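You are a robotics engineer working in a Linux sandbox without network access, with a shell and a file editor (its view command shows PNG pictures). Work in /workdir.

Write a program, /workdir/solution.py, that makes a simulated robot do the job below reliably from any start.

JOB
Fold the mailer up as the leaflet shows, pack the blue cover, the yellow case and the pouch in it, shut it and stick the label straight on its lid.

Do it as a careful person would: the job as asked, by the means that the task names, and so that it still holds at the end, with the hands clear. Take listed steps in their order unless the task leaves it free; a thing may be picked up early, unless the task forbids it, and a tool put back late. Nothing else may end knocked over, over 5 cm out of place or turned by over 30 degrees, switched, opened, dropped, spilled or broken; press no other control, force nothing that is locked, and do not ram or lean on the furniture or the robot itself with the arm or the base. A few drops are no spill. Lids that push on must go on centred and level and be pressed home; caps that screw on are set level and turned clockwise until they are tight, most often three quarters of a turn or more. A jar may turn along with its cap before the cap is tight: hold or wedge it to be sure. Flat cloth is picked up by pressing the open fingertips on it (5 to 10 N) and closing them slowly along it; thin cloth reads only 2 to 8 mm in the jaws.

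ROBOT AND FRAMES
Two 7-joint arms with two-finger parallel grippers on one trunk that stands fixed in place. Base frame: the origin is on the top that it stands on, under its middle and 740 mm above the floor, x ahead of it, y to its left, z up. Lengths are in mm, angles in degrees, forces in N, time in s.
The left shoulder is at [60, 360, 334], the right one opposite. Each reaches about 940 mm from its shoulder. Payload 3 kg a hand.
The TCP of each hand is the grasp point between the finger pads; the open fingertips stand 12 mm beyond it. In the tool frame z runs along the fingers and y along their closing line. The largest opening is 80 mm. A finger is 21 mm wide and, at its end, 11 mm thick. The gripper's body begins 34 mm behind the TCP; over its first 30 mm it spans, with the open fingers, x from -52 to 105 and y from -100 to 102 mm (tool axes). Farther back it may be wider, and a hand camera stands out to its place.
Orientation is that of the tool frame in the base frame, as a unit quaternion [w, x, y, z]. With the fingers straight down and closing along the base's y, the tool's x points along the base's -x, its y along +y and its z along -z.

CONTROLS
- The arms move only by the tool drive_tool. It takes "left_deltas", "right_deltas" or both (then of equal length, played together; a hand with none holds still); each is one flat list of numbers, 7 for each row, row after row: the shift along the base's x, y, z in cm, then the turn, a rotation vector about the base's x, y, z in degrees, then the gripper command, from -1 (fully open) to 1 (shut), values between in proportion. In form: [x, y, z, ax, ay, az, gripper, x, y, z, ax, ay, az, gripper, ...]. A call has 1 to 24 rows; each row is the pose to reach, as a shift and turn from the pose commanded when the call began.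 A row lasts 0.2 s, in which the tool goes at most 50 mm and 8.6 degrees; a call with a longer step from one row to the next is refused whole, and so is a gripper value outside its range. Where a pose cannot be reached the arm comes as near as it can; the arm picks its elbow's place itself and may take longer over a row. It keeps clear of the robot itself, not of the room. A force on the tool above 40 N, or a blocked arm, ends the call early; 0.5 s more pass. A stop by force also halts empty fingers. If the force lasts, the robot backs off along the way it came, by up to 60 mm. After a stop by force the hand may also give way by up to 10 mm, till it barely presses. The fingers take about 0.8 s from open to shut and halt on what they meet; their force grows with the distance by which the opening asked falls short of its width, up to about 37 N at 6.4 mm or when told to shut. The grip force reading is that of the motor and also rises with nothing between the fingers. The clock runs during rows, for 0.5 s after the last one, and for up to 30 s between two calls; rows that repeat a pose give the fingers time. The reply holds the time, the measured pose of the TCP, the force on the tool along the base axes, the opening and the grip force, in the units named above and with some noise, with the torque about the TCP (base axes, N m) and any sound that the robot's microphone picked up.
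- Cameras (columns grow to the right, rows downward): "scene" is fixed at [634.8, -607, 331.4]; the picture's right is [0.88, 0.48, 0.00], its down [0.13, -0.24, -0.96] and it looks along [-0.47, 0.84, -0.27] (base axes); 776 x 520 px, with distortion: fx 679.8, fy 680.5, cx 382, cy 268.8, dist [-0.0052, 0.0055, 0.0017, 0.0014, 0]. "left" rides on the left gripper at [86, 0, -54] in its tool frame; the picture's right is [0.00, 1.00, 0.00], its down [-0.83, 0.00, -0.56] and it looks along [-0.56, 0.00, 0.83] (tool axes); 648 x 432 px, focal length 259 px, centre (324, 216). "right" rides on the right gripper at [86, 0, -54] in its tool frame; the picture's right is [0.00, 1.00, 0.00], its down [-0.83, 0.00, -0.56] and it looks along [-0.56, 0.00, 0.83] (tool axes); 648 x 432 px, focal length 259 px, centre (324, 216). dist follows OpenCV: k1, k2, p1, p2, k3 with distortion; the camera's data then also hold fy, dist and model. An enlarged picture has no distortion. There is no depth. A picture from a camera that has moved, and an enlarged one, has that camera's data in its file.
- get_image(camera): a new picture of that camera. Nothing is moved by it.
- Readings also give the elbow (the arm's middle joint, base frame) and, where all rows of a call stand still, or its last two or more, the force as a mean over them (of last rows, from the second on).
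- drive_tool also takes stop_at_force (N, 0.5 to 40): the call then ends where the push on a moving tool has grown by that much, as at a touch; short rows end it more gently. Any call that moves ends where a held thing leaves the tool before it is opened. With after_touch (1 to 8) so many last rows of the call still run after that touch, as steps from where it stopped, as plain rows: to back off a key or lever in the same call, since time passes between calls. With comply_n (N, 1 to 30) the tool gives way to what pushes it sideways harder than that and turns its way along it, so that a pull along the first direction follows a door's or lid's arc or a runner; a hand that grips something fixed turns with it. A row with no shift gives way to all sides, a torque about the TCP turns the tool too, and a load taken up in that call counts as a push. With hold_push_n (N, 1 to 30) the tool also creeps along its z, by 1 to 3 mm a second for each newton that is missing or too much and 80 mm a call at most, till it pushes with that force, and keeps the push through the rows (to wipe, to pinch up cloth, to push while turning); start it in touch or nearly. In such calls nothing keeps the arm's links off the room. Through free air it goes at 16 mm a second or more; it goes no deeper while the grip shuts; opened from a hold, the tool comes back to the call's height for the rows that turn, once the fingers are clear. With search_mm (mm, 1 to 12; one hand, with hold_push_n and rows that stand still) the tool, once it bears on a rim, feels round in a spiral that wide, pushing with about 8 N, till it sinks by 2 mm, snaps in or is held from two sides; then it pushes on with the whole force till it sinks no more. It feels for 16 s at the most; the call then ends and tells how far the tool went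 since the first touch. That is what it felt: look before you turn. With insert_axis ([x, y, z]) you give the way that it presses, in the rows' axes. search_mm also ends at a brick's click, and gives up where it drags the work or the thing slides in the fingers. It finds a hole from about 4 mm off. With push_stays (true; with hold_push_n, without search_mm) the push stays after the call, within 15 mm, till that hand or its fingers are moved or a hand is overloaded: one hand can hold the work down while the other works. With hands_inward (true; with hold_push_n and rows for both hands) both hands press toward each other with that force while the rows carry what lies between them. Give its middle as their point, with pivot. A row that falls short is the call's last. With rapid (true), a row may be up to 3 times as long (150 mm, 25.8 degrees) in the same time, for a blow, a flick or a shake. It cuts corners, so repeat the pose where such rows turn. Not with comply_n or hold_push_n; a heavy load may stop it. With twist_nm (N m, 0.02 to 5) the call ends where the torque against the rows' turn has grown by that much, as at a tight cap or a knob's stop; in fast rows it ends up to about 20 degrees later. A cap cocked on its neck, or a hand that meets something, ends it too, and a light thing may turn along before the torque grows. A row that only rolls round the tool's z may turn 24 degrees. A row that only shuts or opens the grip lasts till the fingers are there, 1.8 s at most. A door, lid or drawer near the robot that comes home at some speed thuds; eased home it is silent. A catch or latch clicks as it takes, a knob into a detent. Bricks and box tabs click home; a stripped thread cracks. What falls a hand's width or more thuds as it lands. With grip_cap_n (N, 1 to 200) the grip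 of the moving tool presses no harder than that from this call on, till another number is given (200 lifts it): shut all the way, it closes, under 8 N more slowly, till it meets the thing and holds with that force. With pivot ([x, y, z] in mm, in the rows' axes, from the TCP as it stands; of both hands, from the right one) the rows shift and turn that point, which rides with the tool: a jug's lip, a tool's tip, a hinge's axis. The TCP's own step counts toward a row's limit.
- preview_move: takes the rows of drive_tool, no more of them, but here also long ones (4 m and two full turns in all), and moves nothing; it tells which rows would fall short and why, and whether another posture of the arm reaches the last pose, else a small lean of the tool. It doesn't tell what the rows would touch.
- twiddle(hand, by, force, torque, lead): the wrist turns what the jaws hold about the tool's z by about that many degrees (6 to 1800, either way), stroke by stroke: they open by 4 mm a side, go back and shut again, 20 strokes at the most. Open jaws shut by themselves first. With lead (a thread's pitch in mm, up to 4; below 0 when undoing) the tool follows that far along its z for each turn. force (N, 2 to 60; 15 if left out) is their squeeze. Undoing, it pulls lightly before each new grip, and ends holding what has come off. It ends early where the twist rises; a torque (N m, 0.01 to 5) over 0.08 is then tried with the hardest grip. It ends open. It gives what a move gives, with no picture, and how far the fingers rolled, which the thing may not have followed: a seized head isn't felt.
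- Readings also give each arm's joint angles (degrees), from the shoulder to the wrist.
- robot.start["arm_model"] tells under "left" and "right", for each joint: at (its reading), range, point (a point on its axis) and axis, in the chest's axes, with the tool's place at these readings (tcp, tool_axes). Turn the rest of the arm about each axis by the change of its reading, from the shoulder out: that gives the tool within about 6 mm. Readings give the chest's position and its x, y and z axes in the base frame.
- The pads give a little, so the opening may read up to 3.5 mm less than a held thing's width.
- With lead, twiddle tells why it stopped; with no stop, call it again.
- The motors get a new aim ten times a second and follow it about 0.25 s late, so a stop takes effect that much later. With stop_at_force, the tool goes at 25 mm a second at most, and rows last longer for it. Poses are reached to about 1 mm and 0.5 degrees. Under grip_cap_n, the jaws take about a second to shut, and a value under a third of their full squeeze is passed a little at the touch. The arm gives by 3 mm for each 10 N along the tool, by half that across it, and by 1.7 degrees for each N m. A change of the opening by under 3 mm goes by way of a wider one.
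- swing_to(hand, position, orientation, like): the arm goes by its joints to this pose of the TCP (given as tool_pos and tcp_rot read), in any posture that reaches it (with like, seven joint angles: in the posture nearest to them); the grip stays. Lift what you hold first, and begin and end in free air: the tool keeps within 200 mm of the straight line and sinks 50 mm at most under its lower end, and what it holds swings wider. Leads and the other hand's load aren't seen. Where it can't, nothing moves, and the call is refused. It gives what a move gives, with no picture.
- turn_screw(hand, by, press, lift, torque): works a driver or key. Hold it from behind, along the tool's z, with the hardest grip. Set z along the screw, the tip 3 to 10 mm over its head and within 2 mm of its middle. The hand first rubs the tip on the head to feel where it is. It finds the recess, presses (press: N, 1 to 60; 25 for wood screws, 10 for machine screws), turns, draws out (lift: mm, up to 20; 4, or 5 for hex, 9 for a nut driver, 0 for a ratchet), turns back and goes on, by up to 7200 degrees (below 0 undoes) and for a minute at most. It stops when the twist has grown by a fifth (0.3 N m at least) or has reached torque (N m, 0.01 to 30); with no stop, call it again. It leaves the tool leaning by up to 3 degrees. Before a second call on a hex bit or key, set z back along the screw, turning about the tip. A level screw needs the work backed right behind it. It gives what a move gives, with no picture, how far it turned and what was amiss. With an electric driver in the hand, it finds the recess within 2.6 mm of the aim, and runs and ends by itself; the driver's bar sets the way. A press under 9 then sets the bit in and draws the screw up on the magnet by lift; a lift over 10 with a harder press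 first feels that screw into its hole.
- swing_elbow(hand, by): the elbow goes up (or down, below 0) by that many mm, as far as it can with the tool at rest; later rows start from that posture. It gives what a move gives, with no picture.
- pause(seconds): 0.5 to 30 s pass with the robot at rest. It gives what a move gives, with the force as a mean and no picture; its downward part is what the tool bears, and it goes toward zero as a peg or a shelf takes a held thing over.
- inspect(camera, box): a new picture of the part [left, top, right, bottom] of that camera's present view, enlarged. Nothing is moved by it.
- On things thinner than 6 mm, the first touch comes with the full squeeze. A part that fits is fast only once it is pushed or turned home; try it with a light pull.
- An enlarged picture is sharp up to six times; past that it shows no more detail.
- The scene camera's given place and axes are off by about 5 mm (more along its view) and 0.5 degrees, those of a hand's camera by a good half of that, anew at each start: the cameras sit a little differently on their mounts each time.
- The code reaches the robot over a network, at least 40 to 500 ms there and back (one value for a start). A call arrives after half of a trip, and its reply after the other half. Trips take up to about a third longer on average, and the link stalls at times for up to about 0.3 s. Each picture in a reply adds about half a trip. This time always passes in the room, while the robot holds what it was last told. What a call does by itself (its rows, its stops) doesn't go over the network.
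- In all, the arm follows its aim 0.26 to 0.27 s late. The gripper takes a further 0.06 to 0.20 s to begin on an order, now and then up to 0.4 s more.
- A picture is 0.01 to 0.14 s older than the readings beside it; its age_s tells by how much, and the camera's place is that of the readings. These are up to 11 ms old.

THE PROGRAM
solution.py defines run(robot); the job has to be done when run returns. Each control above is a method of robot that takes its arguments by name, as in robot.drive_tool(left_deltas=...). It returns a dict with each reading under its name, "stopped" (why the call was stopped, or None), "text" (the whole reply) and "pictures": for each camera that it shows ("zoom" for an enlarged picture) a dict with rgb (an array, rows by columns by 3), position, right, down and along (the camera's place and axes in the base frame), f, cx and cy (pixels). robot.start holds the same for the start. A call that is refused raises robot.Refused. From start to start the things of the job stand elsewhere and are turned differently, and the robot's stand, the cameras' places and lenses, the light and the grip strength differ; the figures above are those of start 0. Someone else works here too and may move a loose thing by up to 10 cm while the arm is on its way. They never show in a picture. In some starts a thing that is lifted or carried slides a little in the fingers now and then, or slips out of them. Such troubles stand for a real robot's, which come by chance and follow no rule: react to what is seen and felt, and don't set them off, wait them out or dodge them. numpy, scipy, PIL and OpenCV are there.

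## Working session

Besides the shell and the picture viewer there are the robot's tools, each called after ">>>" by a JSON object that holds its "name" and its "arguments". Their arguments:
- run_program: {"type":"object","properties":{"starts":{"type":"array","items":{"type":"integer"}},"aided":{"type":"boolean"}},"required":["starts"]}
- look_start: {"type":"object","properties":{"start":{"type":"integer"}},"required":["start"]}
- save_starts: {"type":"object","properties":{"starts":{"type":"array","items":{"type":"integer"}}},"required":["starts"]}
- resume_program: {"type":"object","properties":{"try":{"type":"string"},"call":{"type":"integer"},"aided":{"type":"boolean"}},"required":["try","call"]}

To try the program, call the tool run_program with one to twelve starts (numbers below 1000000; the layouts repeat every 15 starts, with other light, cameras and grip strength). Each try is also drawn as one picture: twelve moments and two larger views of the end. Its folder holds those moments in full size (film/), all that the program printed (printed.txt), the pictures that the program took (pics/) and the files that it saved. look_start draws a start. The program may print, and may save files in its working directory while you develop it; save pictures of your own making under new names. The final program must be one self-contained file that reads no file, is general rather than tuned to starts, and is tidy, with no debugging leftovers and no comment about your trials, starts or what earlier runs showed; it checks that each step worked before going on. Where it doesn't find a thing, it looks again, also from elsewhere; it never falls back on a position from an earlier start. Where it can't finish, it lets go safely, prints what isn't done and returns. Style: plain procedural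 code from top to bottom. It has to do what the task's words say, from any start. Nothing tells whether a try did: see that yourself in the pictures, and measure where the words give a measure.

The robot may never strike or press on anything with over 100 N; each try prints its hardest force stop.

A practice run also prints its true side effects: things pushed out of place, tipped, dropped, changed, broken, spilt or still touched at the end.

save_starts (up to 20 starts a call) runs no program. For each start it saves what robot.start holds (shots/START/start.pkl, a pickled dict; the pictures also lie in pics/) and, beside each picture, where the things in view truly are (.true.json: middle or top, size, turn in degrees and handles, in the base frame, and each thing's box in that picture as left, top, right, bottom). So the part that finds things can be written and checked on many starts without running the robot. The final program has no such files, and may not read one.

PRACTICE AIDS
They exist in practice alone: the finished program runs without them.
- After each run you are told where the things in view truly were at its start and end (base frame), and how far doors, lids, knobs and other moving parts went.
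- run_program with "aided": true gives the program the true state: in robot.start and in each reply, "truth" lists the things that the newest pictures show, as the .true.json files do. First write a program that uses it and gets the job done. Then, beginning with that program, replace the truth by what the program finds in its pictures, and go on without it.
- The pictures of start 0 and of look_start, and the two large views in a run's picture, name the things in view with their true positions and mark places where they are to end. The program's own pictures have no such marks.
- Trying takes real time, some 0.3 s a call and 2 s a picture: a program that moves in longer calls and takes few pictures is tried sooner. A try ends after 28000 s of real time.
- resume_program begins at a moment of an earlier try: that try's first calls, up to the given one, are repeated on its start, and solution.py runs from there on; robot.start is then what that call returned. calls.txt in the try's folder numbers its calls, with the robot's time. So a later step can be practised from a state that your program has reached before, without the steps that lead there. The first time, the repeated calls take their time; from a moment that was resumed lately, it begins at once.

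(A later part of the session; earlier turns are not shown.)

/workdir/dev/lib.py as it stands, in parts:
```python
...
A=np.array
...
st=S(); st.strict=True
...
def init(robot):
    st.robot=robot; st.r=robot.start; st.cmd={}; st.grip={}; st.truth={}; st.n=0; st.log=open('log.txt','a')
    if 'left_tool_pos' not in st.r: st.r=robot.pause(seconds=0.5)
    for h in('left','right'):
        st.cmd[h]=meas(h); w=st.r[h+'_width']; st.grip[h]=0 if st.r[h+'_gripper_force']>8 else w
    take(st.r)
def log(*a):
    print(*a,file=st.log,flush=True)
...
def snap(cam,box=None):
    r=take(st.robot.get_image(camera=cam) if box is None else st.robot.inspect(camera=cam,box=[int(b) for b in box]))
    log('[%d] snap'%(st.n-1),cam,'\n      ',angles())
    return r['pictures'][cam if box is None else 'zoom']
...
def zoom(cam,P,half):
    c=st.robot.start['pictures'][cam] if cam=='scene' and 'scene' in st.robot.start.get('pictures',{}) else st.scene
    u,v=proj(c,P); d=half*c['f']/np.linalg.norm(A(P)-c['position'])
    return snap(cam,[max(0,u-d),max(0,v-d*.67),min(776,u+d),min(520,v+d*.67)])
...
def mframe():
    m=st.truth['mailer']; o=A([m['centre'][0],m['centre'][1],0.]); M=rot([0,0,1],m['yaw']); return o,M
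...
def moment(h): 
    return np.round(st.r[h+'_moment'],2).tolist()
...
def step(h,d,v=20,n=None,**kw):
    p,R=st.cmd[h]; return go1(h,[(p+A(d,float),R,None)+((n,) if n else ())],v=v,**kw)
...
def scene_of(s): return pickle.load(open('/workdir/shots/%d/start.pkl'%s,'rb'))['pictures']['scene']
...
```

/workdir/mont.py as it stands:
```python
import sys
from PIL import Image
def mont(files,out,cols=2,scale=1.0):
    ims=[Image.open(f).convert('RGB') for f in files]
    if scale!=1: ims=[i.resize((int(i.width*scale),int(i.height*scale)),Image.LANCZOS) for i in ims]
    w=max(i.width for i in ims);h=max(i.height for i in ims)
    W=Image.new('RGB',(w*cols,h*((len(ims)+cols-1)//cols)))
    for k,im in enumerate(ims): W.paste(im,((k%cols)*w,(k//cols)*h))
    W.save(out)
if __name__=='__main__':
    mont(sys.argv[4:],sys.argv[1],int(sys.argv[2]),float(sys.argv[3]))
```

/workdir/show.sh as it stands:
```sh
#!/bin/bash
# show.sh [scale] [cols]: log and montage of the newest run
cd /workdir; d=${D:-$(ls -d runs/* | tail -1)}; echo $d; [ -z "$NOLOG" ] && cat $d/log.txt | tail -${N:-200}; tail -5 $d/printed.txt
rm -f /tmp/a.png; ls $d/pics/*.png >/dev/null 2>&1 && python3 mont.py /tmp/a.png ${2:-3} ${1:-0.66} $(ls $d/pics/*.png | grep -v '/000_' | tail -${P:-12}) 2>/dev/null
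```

```bash
cd /workdir; cat dev/lib.py; cat dev/stg.py; cat solution.py; cat l.sh
```

```text
import numpy as np, json, pickle
from scipy.spatial.transform import Rotation as Rot
from PIL import Image
A=np.array
class S: pass
st=S(); st.strict=True
def unit(v):
    v=A(v,float); return v/np.linalg.norm(v)
def rot(axis,deg): return Rot.from_rotvec(unit(axis)*np.radians(deg)).as_matrix()
def frame(z,x):
    z=unit(z); x=A(x,float); x=unit(x-z*(x@z)); return np.column_stack([x,np.cross(z,x),z])
def az(d): return A([np.cos(np.radians(d)),np.sin(np.radians(d)),0])
def down(psi): return frame([0,0,-1],az(psi))
def meas(h,r=None):
    r=r or st.r; q=r[h+'_tcp_rot']
    return A(r[h+'_tool_pos'],float),Rot.from_quat([q[1],q[2],q[3],q[0]]).as_matrix()
def init(robot):
    st.robot=robot; st.r=robot.start; st.cmd={}; st.grip={}; st.truth={}; st.n=0; st.log=open('log.txt','a')
    if 'left_tool_pos' not in st.r: st.r=robot.pause(seconds=0.5)
    for h in('left','right'):
        st.cmd[h]=meas(h); w=st.r[h+'_width']; st.grip[h]=0 if st.r[h+'_gripper_force']>8 else w
    take(st.r)
def log(*a):
    print(*a,file=st.log,flush=True)
def take(r):
    if 'left_tool_pos' in r: st.r=r
    for t in r.get('truth') or []: st.truth[t['name']]=t
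    st.seen=[t['name'] for t in r.get('truth') or []]
    st.n+=1
    return r
def angles():
    s=''
    for n in sorted(st.seen):
        t=st.truth[n]
        if 'now' in t: s+=' %s=%.0f'%(''.join(w[0] for w in n.split()[1:])+('t' if 'tuck' in n else ''),t['now'])
    m=st.truth.get('mailer')
    if m: s='M%s y%.0f t%s'%([int(v) for v in m['centre']],m['yaw'],m['tilt'])+s
    return s
def status(tag,hands=('left','right')):
    r=st.r; s='[%d t%.0f] %s'%(st.n-1,r['time'],tag)
    for h in hands:
        f=r.get(h+'_mean force',r[h+'_wrist_force'])
        s+=' | %s %s F%s w%.1f'%(h[0].upper(),np.round(r[h+'_tool_pos'],1).tolist(),np.round(f,1).tolist(),r[h+'_width'])
    if r['stopped']: s+=' STOP:'+('touch' if 'as was asked' in r['stopped'] else r['stopped'][:150])
    extra=[k+':'+str(r[k]) for k in r if not k.startswith(('left_','right_','chest','left joints','right joints','stopped in','stops so far')) and k not in('stopped','text','time','truth','pictures')]
    log(s,' '.join(extra),'\n      ',angles())
def expand(h,wps,v,w):
    p,R=st.cmd[h]; g=st.grip[h]; out=[]
    for wp in wps:
        p1=p if wp[0] is None else A(wp[0],float); R1=R if wp[1] is None else wp[1]
        g1=g if len(wp)<3 or wp[2] is None else wp[2]
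        out.append((p,R,p1,R1,g1,wp[3] if len(wp)>3 else max(1,int(np.ceil(max(np.linalg.norm(p1-p)/v,np.degrees(Rot.from_matrix(R1@R.T).magnitude())/w)-1e-6)))))
        p,R,g=p1,R1,g1
    return out
def go(left=None,right=None,v=40,w=8,tag='',**kw):
    """waypoints (p,R,width[,rows]); both hands are synchronised waypoint by waypoint"""
    W={h:x for h,x in(('left',left),('right',right)) if x}
    seg={h:expand(h,x,v,w) for h,x in W.items()}
    rows={h:[] for h in W}
    for i in range(max(len(s) for s in seg.values())):
        n=max(s[i][5] for s in seg.values() if i<len(s))
        for h,s in seg.items():
            if i>=len(s): rows[h]+=[rows[h][-1]]*n; continue
            p,R,p1,R1,g,_=s[i]; rv=Rot.from_matrix(R1@R.T).as_rotvec()
            rows[h]+=[(p+(p1-p)*k/n,Rot.from_rotvec(rv*k/n).as_matrix()@R,g) for k in range(1,n+1)]
    N=len(next(iter(rows.values())))
    for a in range(0,N,24):
        args={}
        for h in W:
            p0,R0=st.cmd[h]
            args[h+'_deltas']=[float(x) for p,R,g in rows[h][a:a+24] for x in [*(p-p0)/10,*np.degrees(Rot.from_matrix(R@R0.T).as_rotvec()),np.clip(1-g/40,-1,1)]]
        r=take(st.robot.drive_tool(**args,**kw))
        for h in W:
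            p,R,g=rows[h][a:a+24][-1]; st.grip[h]=g
            pm,Rm=meas(h); f=A(r[h+'_wrist_force'])
            err=np.linalg.norm(pm-p); 
            if r['stopped'] or kw.get('hold_push_n') or kw.get('comply_n') or 'out of reach' in r['text']:
                if 'out of reach' in r['text']: log('   REACH',h,np.round(pm-p,1),[l for l in r['text'].split('\n') if 'reach' in l])
                st.cmd[h]=(pm,Rm)
            else: st.cmd[h]=(p,R)
        status(tag)
        if r['stopped'] and not kw.get('stop_at_force') or 'out of reach' in r['text']:
            if st.strict: snap('scene'); raise SystemExit('stopped: '+tag)
        if r['stopped']: break
    return r
def go1(h,wps,**kw): return go(**{h:wps},**kw)
def swing(h,p,R,like=None,tag='swing'):
    q=Rot.from_matrix(R).as_quat()
    kw={} if like is None else {'like':[float(x) for x in like]}
    r=take(st.robot.swing_to(hand=h,position=[float(x) for x in p],orientation=[float(q[3]),*map(float,q[:3])],**kw))
    st.cmd[h]=(A(p,float),R) if np.linalg.norm(meas(h)[0]-p)<3 else meas(h)
    status(tag+' q=%s'%r[h+'_joint angles'],[h]); return r
def pause(s=0.5,tag='pause'):
    r=take(st.robot.pause(seconds=s)); status(tag); return r
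def snap(cam,box=None):
    r=take(st.robot.get_image(camera=cam) if box is None else st.robot.inspect(camera=cam,box=[int(b) for b in box]))
    log('[%d] snap'%(st.n-1),cam,'\n      ',angles())
    return r['pictures'][cam if box is None else 'zoom']
def proj(c,P):
    d=A(P,float)-A(c['position']); z=d@A(c['along'])
    return np.stack([c['cx']+c['f']*(d@A(c['right']))/z,c['cy']+c.get('fy',c['f'])*(d@A(c['down']))/z],-1)
def zoom(cam,P,half):
    c=st.robot.start['pictures'][cam] if cam=='scene' and 'scene' in st.robot.start.get('pictures',{}) else st.scene
    u,v=proj(c,P); d=half*c['f']/np.linalg.norm(A(P)-c['position'])
    return snap(cam,[max(0,u-d),max(0,v-d*.67),min(776,u+d),min(520,v+d*.67)])
def lookpose(c,u,tilt=0):
    """hand pose that puts its camera at c looking straight down, fingers toward azimuth u"""
    uu=az(u); Z=A([0,0,1.])
    R=frame(-0.8267*Z+0.5625*uu,0.5625*Z+0.8267*uu)
    R=rot(np.cross(uu,Z),tilt)@R
    return A(c,float)-R@A([86,0,-54.]),R
def mframe():
    m=st.truth['mailer']; o=A([m['centre'][0],m['centre'][1],0.]); M=rot([0,0,1],m['yaw']); return o,M
def arc(p,R,c,ax,a0,a1,step=6):
    n=max(1,int(np.ceil(abs(a1-a0)/step)))
    return [(c+rot(ax,a)@(p-c),rot(ax,a)@R,None,1) for a in np.linspace(a0,a1,n+1)[1:]]
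def moment(h): 
    return np.round(st.r[h+'_moment'],2).tolist()
Z=A([0,0,1.])
def touch(h,d,dist=15,f=3,v=3):
    p,R=st.cmd[h]; r=go1(h,[(p+unit(d)*dist,R)],v=v,stop_at_force=f,tag='touch'); return bool(r['stopped'])
def step(h,d,v=20,n=None,**kw):
    p,R=st.cmd[h]; return go1(h,[(p+A(d,float),R,None)+((n,) if n else ())],v=v,**kw)
def hold(h,f,n=6):
    p,R=st.cmd[h]; return go1(h,[(p,R,None,n)],hold_push_n=f,push_stays=True,tag='hold')
def sd(a): return np.sin(np.radians(a))
def cd(a): return np.cos(np.radians(a))
def slerp(R0,R1,t): return Rot.from_rotvec(Rot.from_matrix(R1@R0.T).as_rotvec()*np.clip(t,0,1)).as_matrix()@R0
def slide(h,o,M,poses,n=None,**kw):
    """carry the blank at (o,M), held by h, through (x,y,yaw) poses"""
    p,R=st.cmd[h]; pl=M.T@(p-o); Rl=M.T@R; cur=A([o[0],o[1],np.degrees(np.arctan2(M[1,0],M[0,0]))]); w=[]
    for q in poses:
        q=A(q,float); d=q-cur; d[2]=(d[2]+180)%360-180; k=int(max(np.linalg.norm(d[:2])/15,abs(d[2])/4))+1
        for i in range(1,k+1):
            c=cur+d*i/k; Mi=rot(Z,c[2]); w.append((A([c[0],c[1],0])+Mi@pl,Mi@Rl,None,1))
        cur=cur+d
    go1(h,w,tag='slide',**kw); return A([cur[0],cur[1],0]),rot(Z,cur[2])
def joints(h): return np.round(st.r[h+'_joint angles']).astype(int).tolist()
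import pickle
def scene_of(s): return pickle.load(open('/workdir/shots/%d/start.pkl'%s,'rb'))['pictures']['scene']
def tipwp(T,R,w=None,n=None): return (T-12*R[:,2],R,w)+((n,) if n else ())
from lib import *
def pinch_flat(o,M):
    X,Y,Z=M.T; z=Y*cd(45)+X*sd(45); R=frame(z,-np.cross(Z,z)); p=o-95*X-114*Y+1.5*Z
    return p,R,z
def C_slide():
    o,M=mframe(); X,Y,Z=M.T
    go(right=[(A([400,-150,300]),down(180),0)])
    p,R,z=pinch_flat(o,M)
    swing('left',p-80*z+120*Z+A([40,0,0]),R,like=[36,60,-2,86,-8,118,-96])
    go(left=[(p-50*z+A([20,0,0]),R,30),(p-30*z,R,30)]); go(left=[(p,R,30)],v=10); go(left=[(p,R,0,3)])
    o,M=slide('left',o,M,[(290,264,91),(315,335,180)]); X,Y,Z=M.T
    p,R=st.cmd['left']; log(joints('left'))
    go(left=[(p,R,40,3),(p-40*R[:,2]+A([30,0,0]),R),(p-40*R[:,2]+A([40,0,150]),R)])
def D_hold():
    o,M=mframe(); X,Y,Z=M.T
    R=frame(-Z*cd(22)+sd(22)*Y,-Y); p=o+15*X-36*Y+18.5*Z
    swing('left',p+100*Z+A([30,0,0]),R,like=[-34,29,-2,155,-113,-20,-14])
    go(left=[(p-25*R[:,2],R,60),(p-6*R[:,2],R,60)]); touch('left',R[:,2],v=2); hold('left',25); log(joints('left'))
def D_fold():
    o,M=mframe(); X,Y,Z=M.T
    def aim(p,l=0): return rot(Y,-l)@frame(-Y*cd(p)-Z*sd(p),Z)
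    def P(x,r,t): return o+x*X+59*Y+1.5*Z+r*(Y*cd(t)+Z*sd(t))
    R1=aim(48,18)
    go(right=[tipwp(P(-62,256,0)+80*Z,R1,0)])
    go(right=[tipwp(P(-62,256,0)-19*Z,R1)],v=20); go(right=[tipwp(P(-62,233,0)-19*Z,R1),tipwp(P(-62,231,0)+4*Z,R1),tipwp(P(-62,222,4),R1)],v=6)
    def Q(t): return tipwp(P(-62+t*.3,215,t),aim(np.interp(t,[10,60],[48,22]),np.interp(t,[10,50],[18,0])))
    go(right=[Q(t) for t in range(10,96,5)],v=20,tag='95')
    def C(t):
        R=aim(np.interp(t,[100,140],[22,35])); return tipwp(P(-20,48,t)+1.5*(Y*sd(t)-Z*cd(t))+10.5*R[:,0]*np.clip((t-90)/40,0,1),R)
    go(right=[C(92)],v=15,tag='down')
    go(right=[C(t) for t in range(95,151,5)],v=10,tag='150'); pause(8)
    go(right=[C(t) for t in range(140,49,-10)]+[(C(50)[0]+90*Y+10*Z,None)],v=20,tag='back')
def E_back():
    o,M=mframe(); X,Y,Z=M.T
    p,R=st.cmd['left']
    go(left=[(p-30*R[:,2],R),(p-60*Y+100*Z+A([30,0,0]),R)],right=[(None,None),(A([400,-100,300]),None)])
    p,R,z=pinch_flat(o,M)
    swing('left',p-60*z+120*Z+A([40,0,0]),R,like=[60,50,-20,110,-30,130,-96])
    go(left=[(p-50*z+A([20,0,0]),R,30),(p-30*z,R,30)]); go(left=[(p,R,30)],v=10); go(left=[(p,R,0,3)])
    o,M=slide('left',o,M,[(345,320,170),(358,270,135),(355,252,115),(320,250,100)]); X,Y,Z=M.T
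    p,R=st.cmd['left']; log(joints('left'))
    go(left=[(p,R,30,3),(p-40*R[:,2]+A([10,0,0]),R)])
def E_front():
    o,M=mframe(); X,Y,Z=M.T
    R=frame(Y,X); p=o+60*X-104*Y+1.5*Z
    go(left=[(p-60*Y-70*X,R,30),(p-45*Y,R,30)]); go(left=[(p,R,30)],v=10); go(left=[(p,R,0,3)])
    go(left=arc(p,R,o-59*Y+1.5*Z,-X,0,90,5),tag='F90'); log(joints('left'))
def ear(h,o,M,s,t,th):
    X,Y,Z=M.T; out=s*X; u=cd(th)*t*Y+sd(th)*Z; m=sd(th)*t*Y-cd(th)*Z
    H=o+105*out+t*59*Y+1.5*Z; R=frame(-out*cd(22)-u*sd(22),u)
    def W(a,lead,w=40,up=0,n=None): return tipwp(H+a*out+(lead+29.2)*m+35*u+up*Z,R,w,n)
    go1(h,[W(85,25,up=15)],tag='ear'); go1(h,[W(44,25),W(44,25,n=2)],v=20)
    go1(h,[W(44,-5),W(38,-22),W(28,-35),W(-14,-35)],v=8,tag='sweep')
    go1(h,[W(-14,-35,14,n=4)],tag='squeeze'); pause(6)
    go1(h,[W(-14,-35,40,n=3),W(20,-35),W(85,-35,up=15)],v=15,tag='out'); log(joints(h))
def wall(h,o,M,s,like,E=58):
    X,Y,Z=M.T; out=s*X; H=o+108*out+1.5*Z-5*Y; w=42
    def d(a): return out*cd(a)+Z*sd(a)
    def pose(lead,E,w=w,n=None):
        R=frame(-d(E),-Y); return tipwp(lead+(9.2+w/2)*d(E-90),R,w,n)
    def lift(w1,c,E):
        Q=H+63.5*d(w1)+6.5*d(w1+c/2)+60*d(w1+c)-1.5*d(w1+c+90)
        return pose(Q-20*d(max(w1+c,E)),E)
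    def back(z,E,w=w,a=2.5,n=None):
        return tipwp(H+a*out+z*Z-w/2*d(E-90),frame(-d(E),-Y),w,n)
    swing(h,*pose(H+150*out+110*Z,E)[:2],like=like)
    go1(h,[pose(H+146*out-18*Z,E)],v=20); go1(h,[pose(H+121*out-18*Z,E)],v=10)
    K=A([(0,0),(10,8),(30,20),(60,38),(85,54)])
    go1(h,[lift(a,np.interp(a,*K.T),E) for a in range(0,41,5)],v=12,tag='w40')
    go1(h,[lift(a,np.interp(a,*K.T),E) for a in range(45,86,5)],v=12,tag='w85')
    go1(h,[back(57,60,a=4),back(48,68)],v=6,w=4,tag='over')
    go1(h,[back(38,80),back(25,90)],v=6,w=4,tag='down'); log(joints(h))
    go1(h,[back(25,90,x,n=2) for x in(36,30,24,18)],tag='close')
    go1(h,[back(25,90,12,n=2),back(25,90,7,a=0.5,n=4)],tag='squeeze')
def fpose(o,M,x,r,th,skew):
    """pinch on the front wall standing at th degrees"""
    X,Y,Z=M.T; u=-Y*cd(th)+Z*sd(th); z=-u*cd(skew)-X*sd(skew)
    return o+x*X-59*Y+1.5*Z+r*u, frame(z,X*cd(skew)-u*sd(skew))
def E_back():
    o,M=mframe(); X,Y,Z=M.T
    p,R=st.cmd['left']
    go(left=[(p-30*R[:,2],R),(p-60*Y+100*Z+A([30,0,0]),R)],right=[(None,None),(A([420,-200,300]),None)])
    p,R=fpose(o,M,-95,55,0,-45); z=R[:,2]
    swing('left',p-60*z+120*Z+A([40,0,0]),R,like=[60,50,-20,110,-30,130,-96])
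    go(left=[(p-50*z+A([20,0,0]),R,30),(p-30*z,R,30)]); go(left=[(p,R,30),(p,R,30,2)],v=10); go(left=[(p,R,0,3)])
    go(left=[fpose(o,M,-95,55,t,-45) for t in range(5,91,5)],tag='F90'); log(joints('left'))
    o,M=slide('left',o,M,[(345,320,170),(358,270,135),(355,252,120),(335,250,110)]); X,Y,Z=M.T; log(joints('left'))
    go(left=[fpose(o,M,-95,55,t,-45) for t in range(85,49,-5)],tag='F50')
    p,R=st.cmd['left']
    go(left=[(p,R,40,3),(p-50*R[:,2],R)]); log(joints('left'))
def E_front(th=50):
    o,M=mframe(); X,Y,Z=M.T
    go(left=[(*fpose(o,M,0,120,th,0),40),(*fpose(o,M,92,90,th,18),40),(None,None,None,2)]); go(left=[fpose(o,M,80,48,th,18),(None,None,None,2)],v=10); go(left=[(None,None,0,3)])
    go(left=[fpose(o,M,80,48,t,18) for t in range(th,91,5)]+[(None,None,None,2)],tag='F90'); log(joints('left'))
import sys; sys.path.insert(0,'/workdir/dev')
from stg import *
def run(robot):
    init(robot); st.scene=scene_of(11); st.grip['left']=0; st.grip['right']=14
    step('right',0*Z,n=3)
    for k in range(6): step('right',-2*Z,n=3); log(st.r['text'][-200:] if 'click' in st.r['text'] else '')
    st.grip['right']=6; step('right',0*Z,n=5)
    zoom('scene',A([370,150,50]),120); snap('right',[224,100,524,300])
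#!/bin/bash
cd /workdir; ./show.sh ${1:-1} ${2:-2} | sed -E 's/ [a-z]+=-?0\b//g' | python3 -c "
import sys,re
s=sys.stdin.read(); s=re.sub(r' *\n {5,}',' ',s)
print('\n'.join(l[:${W:-270}] for l in s.split('\n')))"
```

```bash
cd /workdir; ls pics pics/* | head -30; ls runs | tail -5; ls runs/$(ls runs | tail -1); cat show.sh; cat dry.py; cat dev/kin.py; cat dev/tools.py
```

```text
pics:
030_start11
031_start11
032_start11
033_start11
034_start11
calls.txt
film
film.png
log.txt
pics
printed.txt
solution.py
#!/bin/bash
# show.sh [scale] [cols]: log and montage of the newest run
cd /workdir; d=${D:-$(ls -d runs/* | tail -1)}; echo $d; [ -z "$NOLOG" ] && cat $d/log.txt | tail -${N:-200}; tail -5 $d/printed.txt
rm -f /tmp/a.png; ls $d/pics/*.png >/dev/null 2>&1 && python3 mont.py /tmp/a.png ${2:-3} ${1:-0.66} $(ls $d/pics/*.png | grep -v '/000_' | tail -${P:-12}) 2>/dev/null
# dry.py x y yaw ql qr : kinematic dry run of solution.py
import sys,os,json,runpy; sys.path.insert(0,'/workdir/dev'); import kin
os.makedirs('/tmp/dry',exist_ok=True); os.chdir('/tmp/dry'); open('log.txt','w').close()
a=sys.argv[1:]; q=[json.loads(x) for x in a[3:]]+[None,None]
runpy.run_path('/workdir/solution.py')['run'](kin.Fake(q[0],q[1],[{'name':'mailer','centre':[float(a[0]),float(a[1]),2],'yaw':float(a[2]),'tilt':0}]))
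import re
for l in open('log.txt'):
    if 'IK' in l: print(l.split('|')[0],l[l.index('IK'):].strip())
import numpy as np, pickle
from scipy.spatial.transform import Rotation as Rot
A=np.array
MODEL=pickle.load(open('/workdir/shots/0/start.pkl','rb'))['arm_model']
CH=A([0,0,334.])
def rod(a,t):
    K=A([[0,-a[2],a[1]],[a[2],0,-a[0]],[-a[1],a[0],0]]); return np.eye(3)+np.sin(t)*K+(1-np.cos(t))*K@K
def fk(h,q):
    m=MODEL[h]; R=np.eye(3); t=np.zeros(3); P=[];W=[]
    for i in range(7):
        p=A(m['point'][i]); a=A(m['axis'][i]); a=a/np.linalg.norm(a)
        P.append(R@p+t+CH); W.append(R@a)
        Q=rod(a,np.radians(q[i]-m['at'][i])); t=t+R@(p-Q@p); R=R@Q
    return R@A(m['tcp'])+t+CH,R@A(m['tool_axes']).T,A(P),A(W)
def ik(h,p,R,q0,it=80,center=0.05):
    rg=A(MODEL[h]['range']); q=A(q0,float); mid=rg.mean(1); half=(rg[:,1]-rg[:,0])/2
    for k in range(it):
        t,Q,P,W=fk(h,q)
        e=np.r_[(p-t)/300,Rot.from_matrix(R@Q.T).as_rotvec()]
        J=np.vstack([np.cross(W,t-P).T/300,W.T])
        Ji=J.T@np.linalg.inv(J@J.T+1e-4*np.eye(6))
        u=(q-mid)/half
        d=Ji@e-(np.eye(7)-Ji@J)@(center*u**3*(k<it-10)*3)
        d*=min(1,0.3/max(1e-9,abs(d).max()))
        q=np.clip(q+np.degrees(d),rg[:,0],rg[:,1])
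        if center==0 and np.linalg.norm(e)<1e-4: break
    t,Q,P,W=fk(h,q)
    err=np.linalg.norm(p-t)+np.degrees(Rot.from_matrix(R@Q.T).magnitude())*3
    return q,err,np.minimum(q-rg[:,0],rg[:,1]-q).min()
def solutions(h,p,R,n=12,seed=0):
    rg=A(MODEL[h]['range']); r=np.random.default_rng(seed); out=[]
    for k in range(n):
        q0=A([r.uniform(-60,100),r.uniform(-30,60),r.uniform(-40,40),r.uniform(80,160),r.uniform(-120,120),r.uniform(0,150),r.uniform(-190,100)])
        q,e,m=ik(h,A(p,float),R,q0)
        if e<1 and not any(abs(q-o[0]).max()<25 for o in out): out.append((np.round(q),round(m)))
    return sorted(out,key=lambda o:-o[1])
def follow(h,q,poses,verbose=False):
    """IK continuation; returns joints, worst error, least margin"""
    q=A(q,float); we=0; wm=999; out=[]
    for p,R in poses:
        q,e,m=ik(h,A(p,float),R,q,it=25,center=0.02); we=max(we,e); wm=min(wm,m); out.append((q,e,m))
    return q,we,wm,out
class Fake:
    """kinematic stand-in for the robot: reports reach trouble only"""
    class Refused(Exception): pass
    def __init__(s,ql=None,qr=None,truth=None):
        s.q={'left':A(ql if ql is not None else [-34.8,-31,4.3,160.4,2.8,50.5,-33.]),'right':A(qr if qr is not None else [39.5,26.2,4.2,93.5,-2.1,60.4,44.4])}
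        s.c={h:fk(h,s.q[h])[:2] for h in s.q}; s.w={'left':80,'right':80}; s.truth=truth or []; s.start=s.reply()
    def reply(s,**x):
        r={'time':0,'text':'','stopped':None,'truth':s.truth,**x}
        for h in s.q:
            p,R=s.c[h]; qq=Rot.from_matrix(R).as_quat()
            r.update({h+'_tool_pos':p.tolist(),h+'_tcp_rot':[qq[3],*qq[:3]],h+'_wrist_force':[0,0,0],h+'_moment':[0,0,0],h+'_width':s.w[h],h+'_gripper_force':0,h+'_joint angles':s.q[h].round().tolist()})
        return r
    def drive_tool(s,**k):
        x={}
        for h in s.q:
            d=k.get(h+'_deltas')
            if not d: continue
            d=A(d).reshape(-1,7); p0,R0=s.c[h]
            P=[(p0+10*r[:3],Rot.from_rotvec(np.radians(r[3:6])).as_matrix()@R0) for r in d]
            s.q[h],e,m,_=follow(h,s.q[h],P); s.c[h]=P[-1]; s.w[h]=40*(1-d[-1,6])
            x['IK'+h[0]]='%s err%.0f margin%.0f q%s'%('BAD' if e>2 or m<3 else '',e,m,s.q[h].round().astype(int).tolist())
        return s.reply(**x)
    def swing_to(s,hand,position,orientation,like=None):
        o=orientation; R=Rot.from_quat([*o[1:],o[0]]).as_matrix()
        s.q[hand],e,m=ik(hand,A(position),R,like if like else s.q[hand]); s.c[hand]=(A(position),R)
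        return s.reply(IK='%s err%.0f margin%.0f'%('BAD' if e>2 else '',e,m))
    def pause(s,**k): return s.reply()
    def get_image(s,camera): return s.reply(pictures={camera:None})
    def inspect(s,**k): return s.reply(pictures={'zoom':None})
def families(h,poses,n=14):
    """start postures that can follow the whole list of poses"""
    dense=[]
    for (p,R),(p1,R1) in zip(poses,poses[1:]):
        rv=Rot.from_matrix(R1@R.T).as_rotvec(); k=int(max(np.linalg.norm(p1-p)/40,np.degrees(np.linalg.norm(rv))/10))+1
        dense+=[(p+(p1-p)*i/k,Rot.from_rotvec(rv*i/k).as_matrix()@R) for i in range(1,k+1)]
    for q,m in solutions(h,poses[0][0],poses[0][1],n):
        q1,e,m1,_=follow(h,q,dense)
        if e<2: print('   ',q.astype(int).tolist(),'->',q1.round().astype(int).tolist(),'margin %.0f'%min(m,m1))
def wrist(h,q):
    t,R,P,W=fk(h,q)
    a=np.linalg.lstsq(np.c_[W[4],-W[5]],P[5]-P[4],rcond=None)[0]; return P[4]+a[0]*W[4],W[5],P[3],t,R
import numpy as np, json, cv2
from PIL import Image
A=np.array
def load(f):
    c=json.load(open(f[:-4]+'.json')); c['rgb']=A(Image.open(f).convert('RGB'))
    for k in('position','right','down','along'): c[k]=A(c[k])
    return c
def proj(c,P):
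    d=A(P,float)-c['position']; z=d@c['along']
    return np.stack([c['cx']+c['f']*(d@c['right'])/z,c['cy']+c.get('fy',c['f'])*(d@c['down'])/z],-1)
def rect(c,o,yaw,xr,yr,s,z=3):
    X,Y=np.meshgrid(np.arange(xr[0],xr[1],1/s),np.arange(yr[1],yr[0],-1/s))
    a=np.radians(yaw)
    P=np.stack([o[0]+X*np.cos(a)-Y*np.sin(a),o[1]+X*np.sin(a)+Y*np.cos(a),X*0+z],-1)
    uv=proj(c,P).astype(np.float32)
    return cv2.remap(c['rgb'],uv[...,0]-.5,uv[...,1]-.5,cv2.INTER_CUBIC)
def grid(im,xr,yr,s,step=20):
    im=im.copy(); ov=im.copy()
    for x in range(int(np.ceil(xr[0]/step))*step,xr[1],step):
        u=int((x-xr[0])*s); cv2.line(ov,(u,0),(u,im.shape[0]),(0,0,255),1); cv2.putText(im,str(x),(u+1,10),0,.35,(255,255,0),1)
    for y in range(int(np.ceil(yr[0]/step))*step,yr[1],step):
        v=int((yr[1]-y)*s); cv2.line(ov,(0,v),(im.shape[1],v),(0,0,255),1); cv2.putText(im,str(y),(1,v-1),0,.35,(255,255,0),1)
    return cv2.addWeighted(im,.8,ov,.2,0)ls: cannot access 'pics/*': No such file or directory
```

View /workdir/start0/pics/000_scene.png

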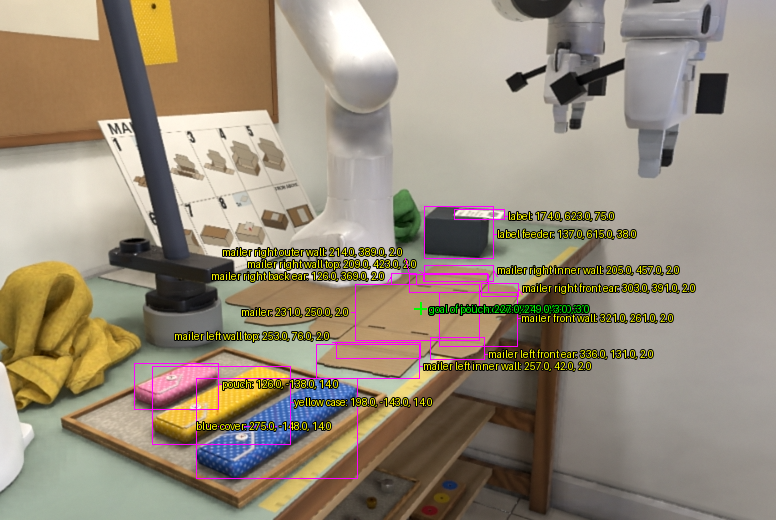

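```bash
cd /workdir; ./l.sh 1 2; cat runs/034_start11/printed.txt | tail -20; tail -22 runs/033_start11/log.txt | cut -c1-300; cat runs/033_start11/calls.txt | tail -15 | cut -c1-150
```

```text
runs/034_start11
[1 t163]  | L [361.6, 344.7, 49.2] F[0.8, -2.7, 0.4] w2.5 | R [373.7, 155.5, 41.1] F[-0.5, 2.5, 0.2] w17.0 M[334, 249, 3] y110 t1 bw=79 fw=88 lbe=90 lfe=90 liw=116 low=90 lwt=51
[2 t165]  | L [361.9, 344.4, 48.7] F[1.1, -3.6, -1.4] w2.5 | R [374.4, 154.7, 39.8] F[1.2, 3.7, 6.0] w15.8 M[334, 248, 2] y110 t1 bw=80 fw=89 lbe=90 lfe=90 liw=116 low=90 lwt=53

[3 t166]  | L [361.9, 344.6, 48.8] F[0.6, -2.9, -1.6] w2.5 | R [374.5, 154.6, 39.4] F[-0.7, 1.1, 7.0] w15.3 M[334, 248, 2] y110 t1 bw=80 fw=89 lbe=90 lfe=90 liw=116 low=90 lwt=54

[4 t167]  | L [362.1, 344.8, 48.6] F[0.8, -2.9, 0.3] w2.5 | R [375.2, 154.0, 36.3] F[-1.1, 2.5, 1.9] w14.6 STOP:stopped in row 3 (right hand): the held thing left the tool; the commanded pose is now the measured one M[334, 249, 2] y110 t0 bw=81 fw=89 lbe=90 lfe=90 liw=1
[5] snap scene M[334, 249, 2] y110 t0 bw=81 fw=89 lbe=90 lfe=90 liw=120 low=90 lwt=52
stopped: 

stopped: 
       M[333, 250, 3] y110 t1 bw=77 fw=88 liw=-0 low=0 lwt=-0 rbe=-1 rfe=0 riw=-0 rlw=0 row=0 rwt=0
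[16 t146]  | L [361.6, 345.6, 49.4] F[-0.1, 0.7, 1.2] w2.5 | R [436.5, -17.6, -22.3] F[-0.3, 0.1, -0.1] w42.0  
       M[333, 250, 3] y110 t1 bw=77 fw=88 liw=-0 low=0 lwt=-0 rbe=-1 rfe=0 riw=-0 rlw=0 row=0 rwt=0
[17 t147]  | L [361.2, 346.8, 49.3] F[-1.3, 4.1, 1.7] w2.5 | R [428.0, 4.1, -21.5] F[0.7, -3.7, -0.2] w41.4  
       M[333, 251, 3] y110 t1 bw=76 fw=88 lfe=85 liw=-6 low=3 lwt=-5 rbe=-1 rfe=0 riw=-0 row=0 rwt=0
[18 t151] w40 | L [361.5, 346.3, 49.3] F[-0.5, 3.0, 0.2] w2.5 | R [410.9, 53.1, 77.3] F[0.8, -2.9, 1.7] w41.9  
       M[334, 250, 3] y110 t1 fw=89 lbe=84 lfe=85 liw=14 llw=1 low=32 lwt=29 rbe=-1 rfe=0 row=0 rwt=0
[19 t154] w85 | L [361.4, 346.0, 49.5] F[-1.6, 1.4, 0.5] w2.5 | R [377.7, 144.7, 92.2] F[0.3, -1.9, 0.7] w41.5  
       M[333, 250, 3] y110 t1 fw=88 lbe=92 lfe=90 liw=11 llw=1 low=90 lwt=31 rbe=-1 rfe=0 row=0 rwt=0
[20 t156] over | L [361.5, 345.8, 49.0] F[-0.2, 2.6, -1.9] w2.5 | R [372.0, 161.4, 71.0] F[1.5, -0.7, 4.3] w42.1  
       M[333, 250, 2] y110 t1 bw=76 fw=89 lbe=99 lfe=90 liw=29 llw=1 low=90 lwt=64 rfe=0 row=0 rwt=0
[21 t158] down | L [362.0, 345.1, 48.8] F[-0.4, -1.2, 0.2] w2.5 | R [368.8, 168.3, 40.6] F[-0.5, 2.5, 1.9] w45.5  
       M[333, 249, 2] y110 t1 bw=76 fw=89 lbe=90 lfe=90 liw=98 llw=1 low=89 lwt=41 rfe=0 row=0 rwt=0
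[24, 46, 36, 110, -43, 39, -113]
[22 t161] close | L [362.2, 344.0, 49.3] F[1.1, -4.8, 1.0] w2.5 | R [373.0, 157.5, 39.8] F[0.0, 4.1, 1.0] w22.2  
       M[334, 248, 3] y110 t1 bw=77 fw=88 lbe=90 lfe=90 liw=117 llw=1 low=90 lwt=42 rfe=0 row=0 rwt=0
[23 t162] squeeze | L [362.3, 343.7, 49.1] F[1.5, -5.4, 0.6] w2.5 | R [374.6, 154.5, 39.5] F[-1.1, 6.8, 1.1] w16.7  
       M[334, 248, 2] y110 t1 bw=78 fw=88 lbe=90 lfe=90 liw=118 llw=1 low=90 lwt=49 rfe=0 row=0 rwt=0
[24] snap scene 
       M[334, 248, 2] y110 t1 bw=78 fw=88 lbe=90 lfe=90 liw=118 llw=1 low=90 lwt=49 rfe=0 row=0 rwt=0
[25] snap right 
       M[334, 248, 2] y110 t1 bw=78 fw=88 lbe=90 lfe=90 liw=118 llw=1 low=90 lwt=50 rfe=0 row=0 rwt=0
44 127.8 s drive_tool
45 134.3 s pause
46 137.3 s drive_tool
47 139.3 s drive_tool
48 144.1 s swing_to
49 146.3 s drive_tool
50 147.4 s drive_tool
51 151.2 s drive_tool
52 153.7 s drive_tool
53 155.7 s drive_tool
54 158.1 s drive_tool
55 160.6 s drive_tool
56 162.4 s drive_tool
57 162.5 s inspect
58 162.6 s get_image
```

View /workdir/runs/034_start11/film.png

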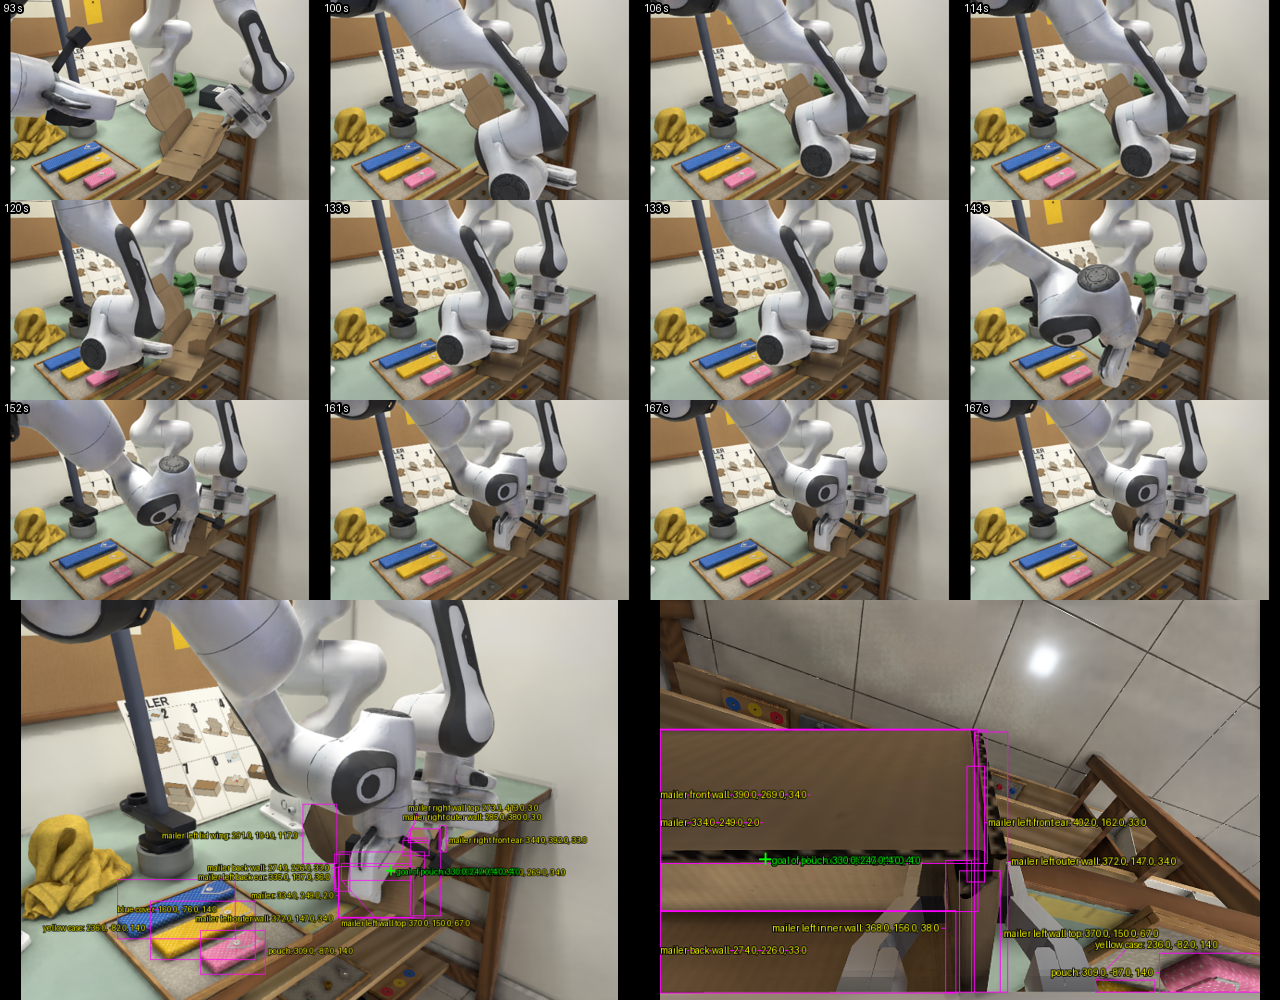

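```bash
cd /workdir; cat > solution.py <<'E'
import sys; sys.path.insert(0,'/workdir/dev')
from stg import *
def run(robot):
    init(robot); st.strict=False; st.scene=scene_of(11); st.grip['left']=0; st.grip['right']=26
    o,M=mframe(); X,Y,_=M.T
    step('right',-3*X,n=4)
    for k in range(7):
        r=step('right',-2*Z,n=3); log(r['text'][-200:] if 'click' in r['text'] else '')
        if r['right_wrist_force'][2]>18: break
    for w in(18,12,6):
        st.grip['right']=w; r=step('right',-2*X,n=4); log(r['right_gripper_force'],r['text'][-200:] if 'click' in r['text'] else '')
    zoom('scene',A([370,150,50]),120); snap('right',[224,100,524,300])
E
```

```text
(no output)
```

>>> {"name": "resume_program", "arguments": {"try": "033_start11", "call": 55, "aided": true}}

```text
start 11: the program ran to its end; ended at 177 s after 13 calls; force stops 0; side effects: order box front is still touched; order box left side is still touched; order box left roll is still touched; order box left inner is still touched; picture: runs/035_start11/film.png
truly, at the start (base frame, mm): mailer middle [254.0, 264.0, 2.0], turned 91.0 degrees; blue cover middle [135.0, -120.0, 14.0], turned 88.0 degrees; mailer inside top [250.0, 263.0, 3.0], turned 91.0 degrees; yellow case middle [212.0, -122.0, 14.0], turned 88.0 degrees; pouch middle [285.0, -124.0, 14.0], turned 88.0 degrees; label middle [233.0, 601.0, 75.0], turned 101.0 degrees; mailer right front ear middle [341.0, 397.0, 2.0], turned to -0.0 degrees (shut 90.0, open 0.0); mailer right inner wall middle [250.0, 473.0, 2.0], turned to 0.0 degrees (shut 90.0, open 0.0); mailer right wall top middle [251.0, 438.0, 2.0], turned to 0.0 degrees (shut 90.0, open 0.0); mailer right outer wall middle [251.0, 403.0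, 2.0], turned to -0.0 degrees (shut 90.0, open 0.0); mailer front wall middle [345.0, 265.0, 2.0], turned to -0.0 degrees (shut 90.0, open 0.0); label feeder middle [196.0, 594.0, 38.0], turned 101.0 degrees; mailer left front ear middle [346.0, 134.0, 2.0], turned to -0.0 degrees (shut 90.0, open 0.0); mailer right back ear middle [162.0, 393.0, 2.0], turned to 0.0 degrees (shut 90.0, open 0.0)
truly, at the end (base frame, mm): mailer middle [335.0, 248.0, 2.0], turned 111.0 degrees; blue cover middle [160.0, -76.0, 14.0], turned 86.0 degrees; mailer inside top [331.0, 247.0, 4.0], turned 111.0 degrees; yellow case middle [236.0, -82.0, 14.0], turned 86.0 degrees; pouch middle [309.0, -87.0, 14.0], turned 86.0 degrees; mailer left outer wall middle [373.0, 147.0, 33.0], turned to 90.4 degrees (shut 90.0, open 0.0); mailer left inner wall middle [371.0, 153.0, 37.0], turned to 121.1 degrees (shut 90.0, open 0.0); mailer left front ear middle [403.0, 162.0, 32.0], turned to 89.9 degrees (shut 90.0, open 0.0); mailer left wall top middle [372.0, 150.0, 66.0], turned to 58.4 degrees (shut 90.0, open 0.0); mailer left back ear middle [337.0, 137.0, 35.0], turned to 90.0 degrees (shut 90.0, open 0.0); mailer right front ear middle [344.0, 392.0, 33.0], turned to 0.1 degrees (shut 90.0, open 0.0); mailer front wall middle [390.0, 269.0, 33.0], turned to 89.2 degrees (shut 90.0, open 0.0); mailer right outer wall middle [285.0, 379.0, 3.0], turned to 0.2 degrees (shut 90.0, open 0.0); mailer right wall top middle [272.0, 412.0, 3.0], turned to 0.0 degrees (shut 90.0, open 0.0); mailer back wall middle [276.0, 225.0, 34.0], turned to 81.7 degrees (shut 90.0, open 0.0); mailer left lid wing middle [295.0, 103.0, 118.0], turned to 0.9 degrees (shut 90.0, open 0.0)
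truly, parts that move: mailer right front ear turns from 90 (shut) to 0 (open) degrees: -0 at the start, -0 to 0.1 on the way, 0.1 at the end; mailer right inner wall turns from 90 (shut) to 0 (open) degrees: 0 at the start, 0 to 0 on the way, -0 at the end; mailer right wall top turns from 90 (shut) to 0 (open) degrees: 0 at the start, 0 to 0 on the way, 0 at the end; mailer right outer wall turns from 90 (shut) to 0 (open) degrees: -0 at the start, -0 to 0.3 on the way, 0.2 at the end; mailer front wall turns from 90 (shut) to 0 (open) degrees: -0 at the start, -0 to 89.2 on the way, 89.2 at the end; mailer left front ear turns from 90 (shut) to 0 (open) degrees: -0 at the start, -0 to 142.9 on the way, 89.9 at the end; mailer right back ear turns from 90 (shut) to 0 (open) degrees: 0 at the start, -1 to 0 on the way, -0.9 at the end; mailer back wall turns from 90 (shut) to 0 (open) degrees: 71.8 at the start, 71.8 to 88.3 on the way, 81.7 at the end
```

```bash
cd /workdir; ./l.sh 1 2
```

```text
runs/035_start11
[1 t162]  | L [362.5, 342.3, 48.9] F[3.8, -9.7, -1.2] w2.5 | R [372.9, 157.3, 41.6] F[-2.7, 11.4, 3.7] w27.3 M[335, 246, 2] y110 t1 bw=78 fw=88 lbe=89 lfe=90 liw=113 low=89 lwt=41
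[2 t164]  | L [362.2, 342.6, 48.6] F[1.8, -9.0, -2.3] w2.5 | R [373.4, 156.6, 40.6] F[-2.6, 8.3, 5.1] w26.7 M[335, 246, 2] y111 t1 bw=78 fw=89 lbe=89 lfe=90 liw=112 low=89 lwt=44

[3 t166]  | L [362.5, 342.8, 48.8] F[1.5, -5.1, 1.4] w2.5 | R [373.0, 156.4, 37.4] F[-0.8, 5.7, 0.8] w26.6 STOP:stopped in row 3 (right hand): the held thing left the tool; the commanded pose is now the measured one M[335, 247, 2] y111 t1 bw=79 fw=88 lbe=89 lfe=90 liw=1

[4 t167]  | L [362.4, 342.9, 48.6] F[2.1, -4.0, -1.1] w2.5 | R [373.5, 156.3, 36.9] F[-1.6, 4.3, 4.1] w26.6 M[335, 247, 2] y111 t1 bw=80 fw=88 lbe=89 lfe=90 liw=112 low=89 lwt=47

[5 t168]  | L [362.3, 343.0, 48.3] F[0.6, -4.2, -2.0] w2.5 | R [373.4, 156.2, 36.1] F[0.4, 3.8, 5.5] w26.4 M[335, 247, 2] y111 t0 bw=80 fw=88 lbe=89 lfe=90 liw=111 low=89 lwt=48

[6 t169]  | L [362.3, 343.1, 48.3] F[0.9, -4.8, -1.5] w2.5 | R [373.9, 155.9, 35.0] F[-1.1, 3.5, 7.7] w26.4 M[335, 247, 2] y111 t0 bw=80 fw=89 lbe=89 lfe=90 liw=110 low=89 lwt=50

[7 t170]  | L [362.2, 343.4, 48.1] F[0.1, -4.4, -1.7] w2.5 | R [374.2, 156.3, 34.6] F[-3.7, 1.6, 10.8] w25.9 M[335, 247, 2] y111 t0 bw=80 fw=89 lbe=89 lfe=90 liw=109 low=89 lwt=52

[8 t171]  | L [362.2, 343.5, 48.1] F[1.5, -4.3, -2.0] w2.5 | R [374.4, 156.5, 34.1] F[-2.8, 2.1, 15.3] w25.9 M[335, 247, 2] y111 t0 bw=80 fw=89 lbe=89 lfe=90 liw=106 low=89 lwt=55

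[9 t174]  | L [362.2, 343.9, 48.3] F[1.6, -3.0, -1.6] w2.5 | R [375.0, 155.1, 33.9] F[0.6, 3.0, 15.8] w18.9 M[335, 248, 2] y111 t0 bw=81 fw=89 lbe=89 lfe=90 liw=110 low=90 lwt=57
4.1 
[10 t175]  | L [362.0, 344.4, 48.1] F[0.1, 0.6, -0.7] w2.5 | R [375.8, 152.8, 34.7] F[0.8, -0.1, 4.6] w12.5 STOP:stopped in row 3 (right hand): the held thing left the tool; the commanded pose is now the measured one M[335, 248, 2] y111 t0 bw=82 fw=89 lbe=90 lfe=90 liw=
1.5 
[11 t176]  | L [362.2, 344.4, 48.4] F[1.2, 0.1, 0.6] w2.5 | R [376.6, 151.6, 34.6] F[-1.1, 1.3, 3.7] w8.7 M[335, 248, 2] y111 t0 bw=82 fw=89 lbe=90 lfe=90 liw=121 low=90 lwt=58
21.4 
[12] snap scene M[335, 248, 2] y111 t0 bw=82 fw=89 lbe=90 lfe=90 liw=121 low=90 lwt=58
[13] snap right M[335, 248, 2] y111 t0 bw=82 fw=89 lbe=90 lfe=90 liw=121 low=90 lwt=58
```

```bash
cd /workdir; cat > solution.py <<'E'
import sys; sys.path.insert(0,'/workdir/dev')
from stg import *
def run(robot):
    init(robot); st.strict=False; st.scene=scene_of(11); st.grip['left']=0; st.grip['right']=11
    o,M=mframe(); X,Y,_=M.T
    step('right',0*X,n=4)
    for k in range(8):
        r=step('right',-2*Z,n=3); log(r['text'][-200:] if 'click' in r['text'] else '',moment('right'))
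        if r['right_wrist_force'][2]>30: break
    for w in(6,):
        st.grip['right']=w; r=step('right',0*X,n=4); log(r['right_gripper_force'],r['text'][-200:] if 'click' in r['text'] else '')
    st.grip['right']=30;step('right',0*X,n=4); step('right',60*Z)
    zoom('scene',A([370,150,50]),80); snap('right')
E
tail -16 runs/035_start11/calls.txt | cut -c1-100
```

```text
53 154.1 s drive_tool
54 156.8 s drive_tool
55 159.0 s drive_tool
56 161.8 s drive_tool
57 163.5 s drive_tool
58 165.5 s drive_tool
59 166.6 s drive_tool
60 167.8 s drive_tool
61 169.0 s drive_tool
62 170.1 s drive_tool
63 171.3 s drive_tool
64 173.6 s drive_tool
65 174.9 s drive_tool
66 176.4 s drive_tool
67 176.5 s inspect
68 176.6 s inspect
```

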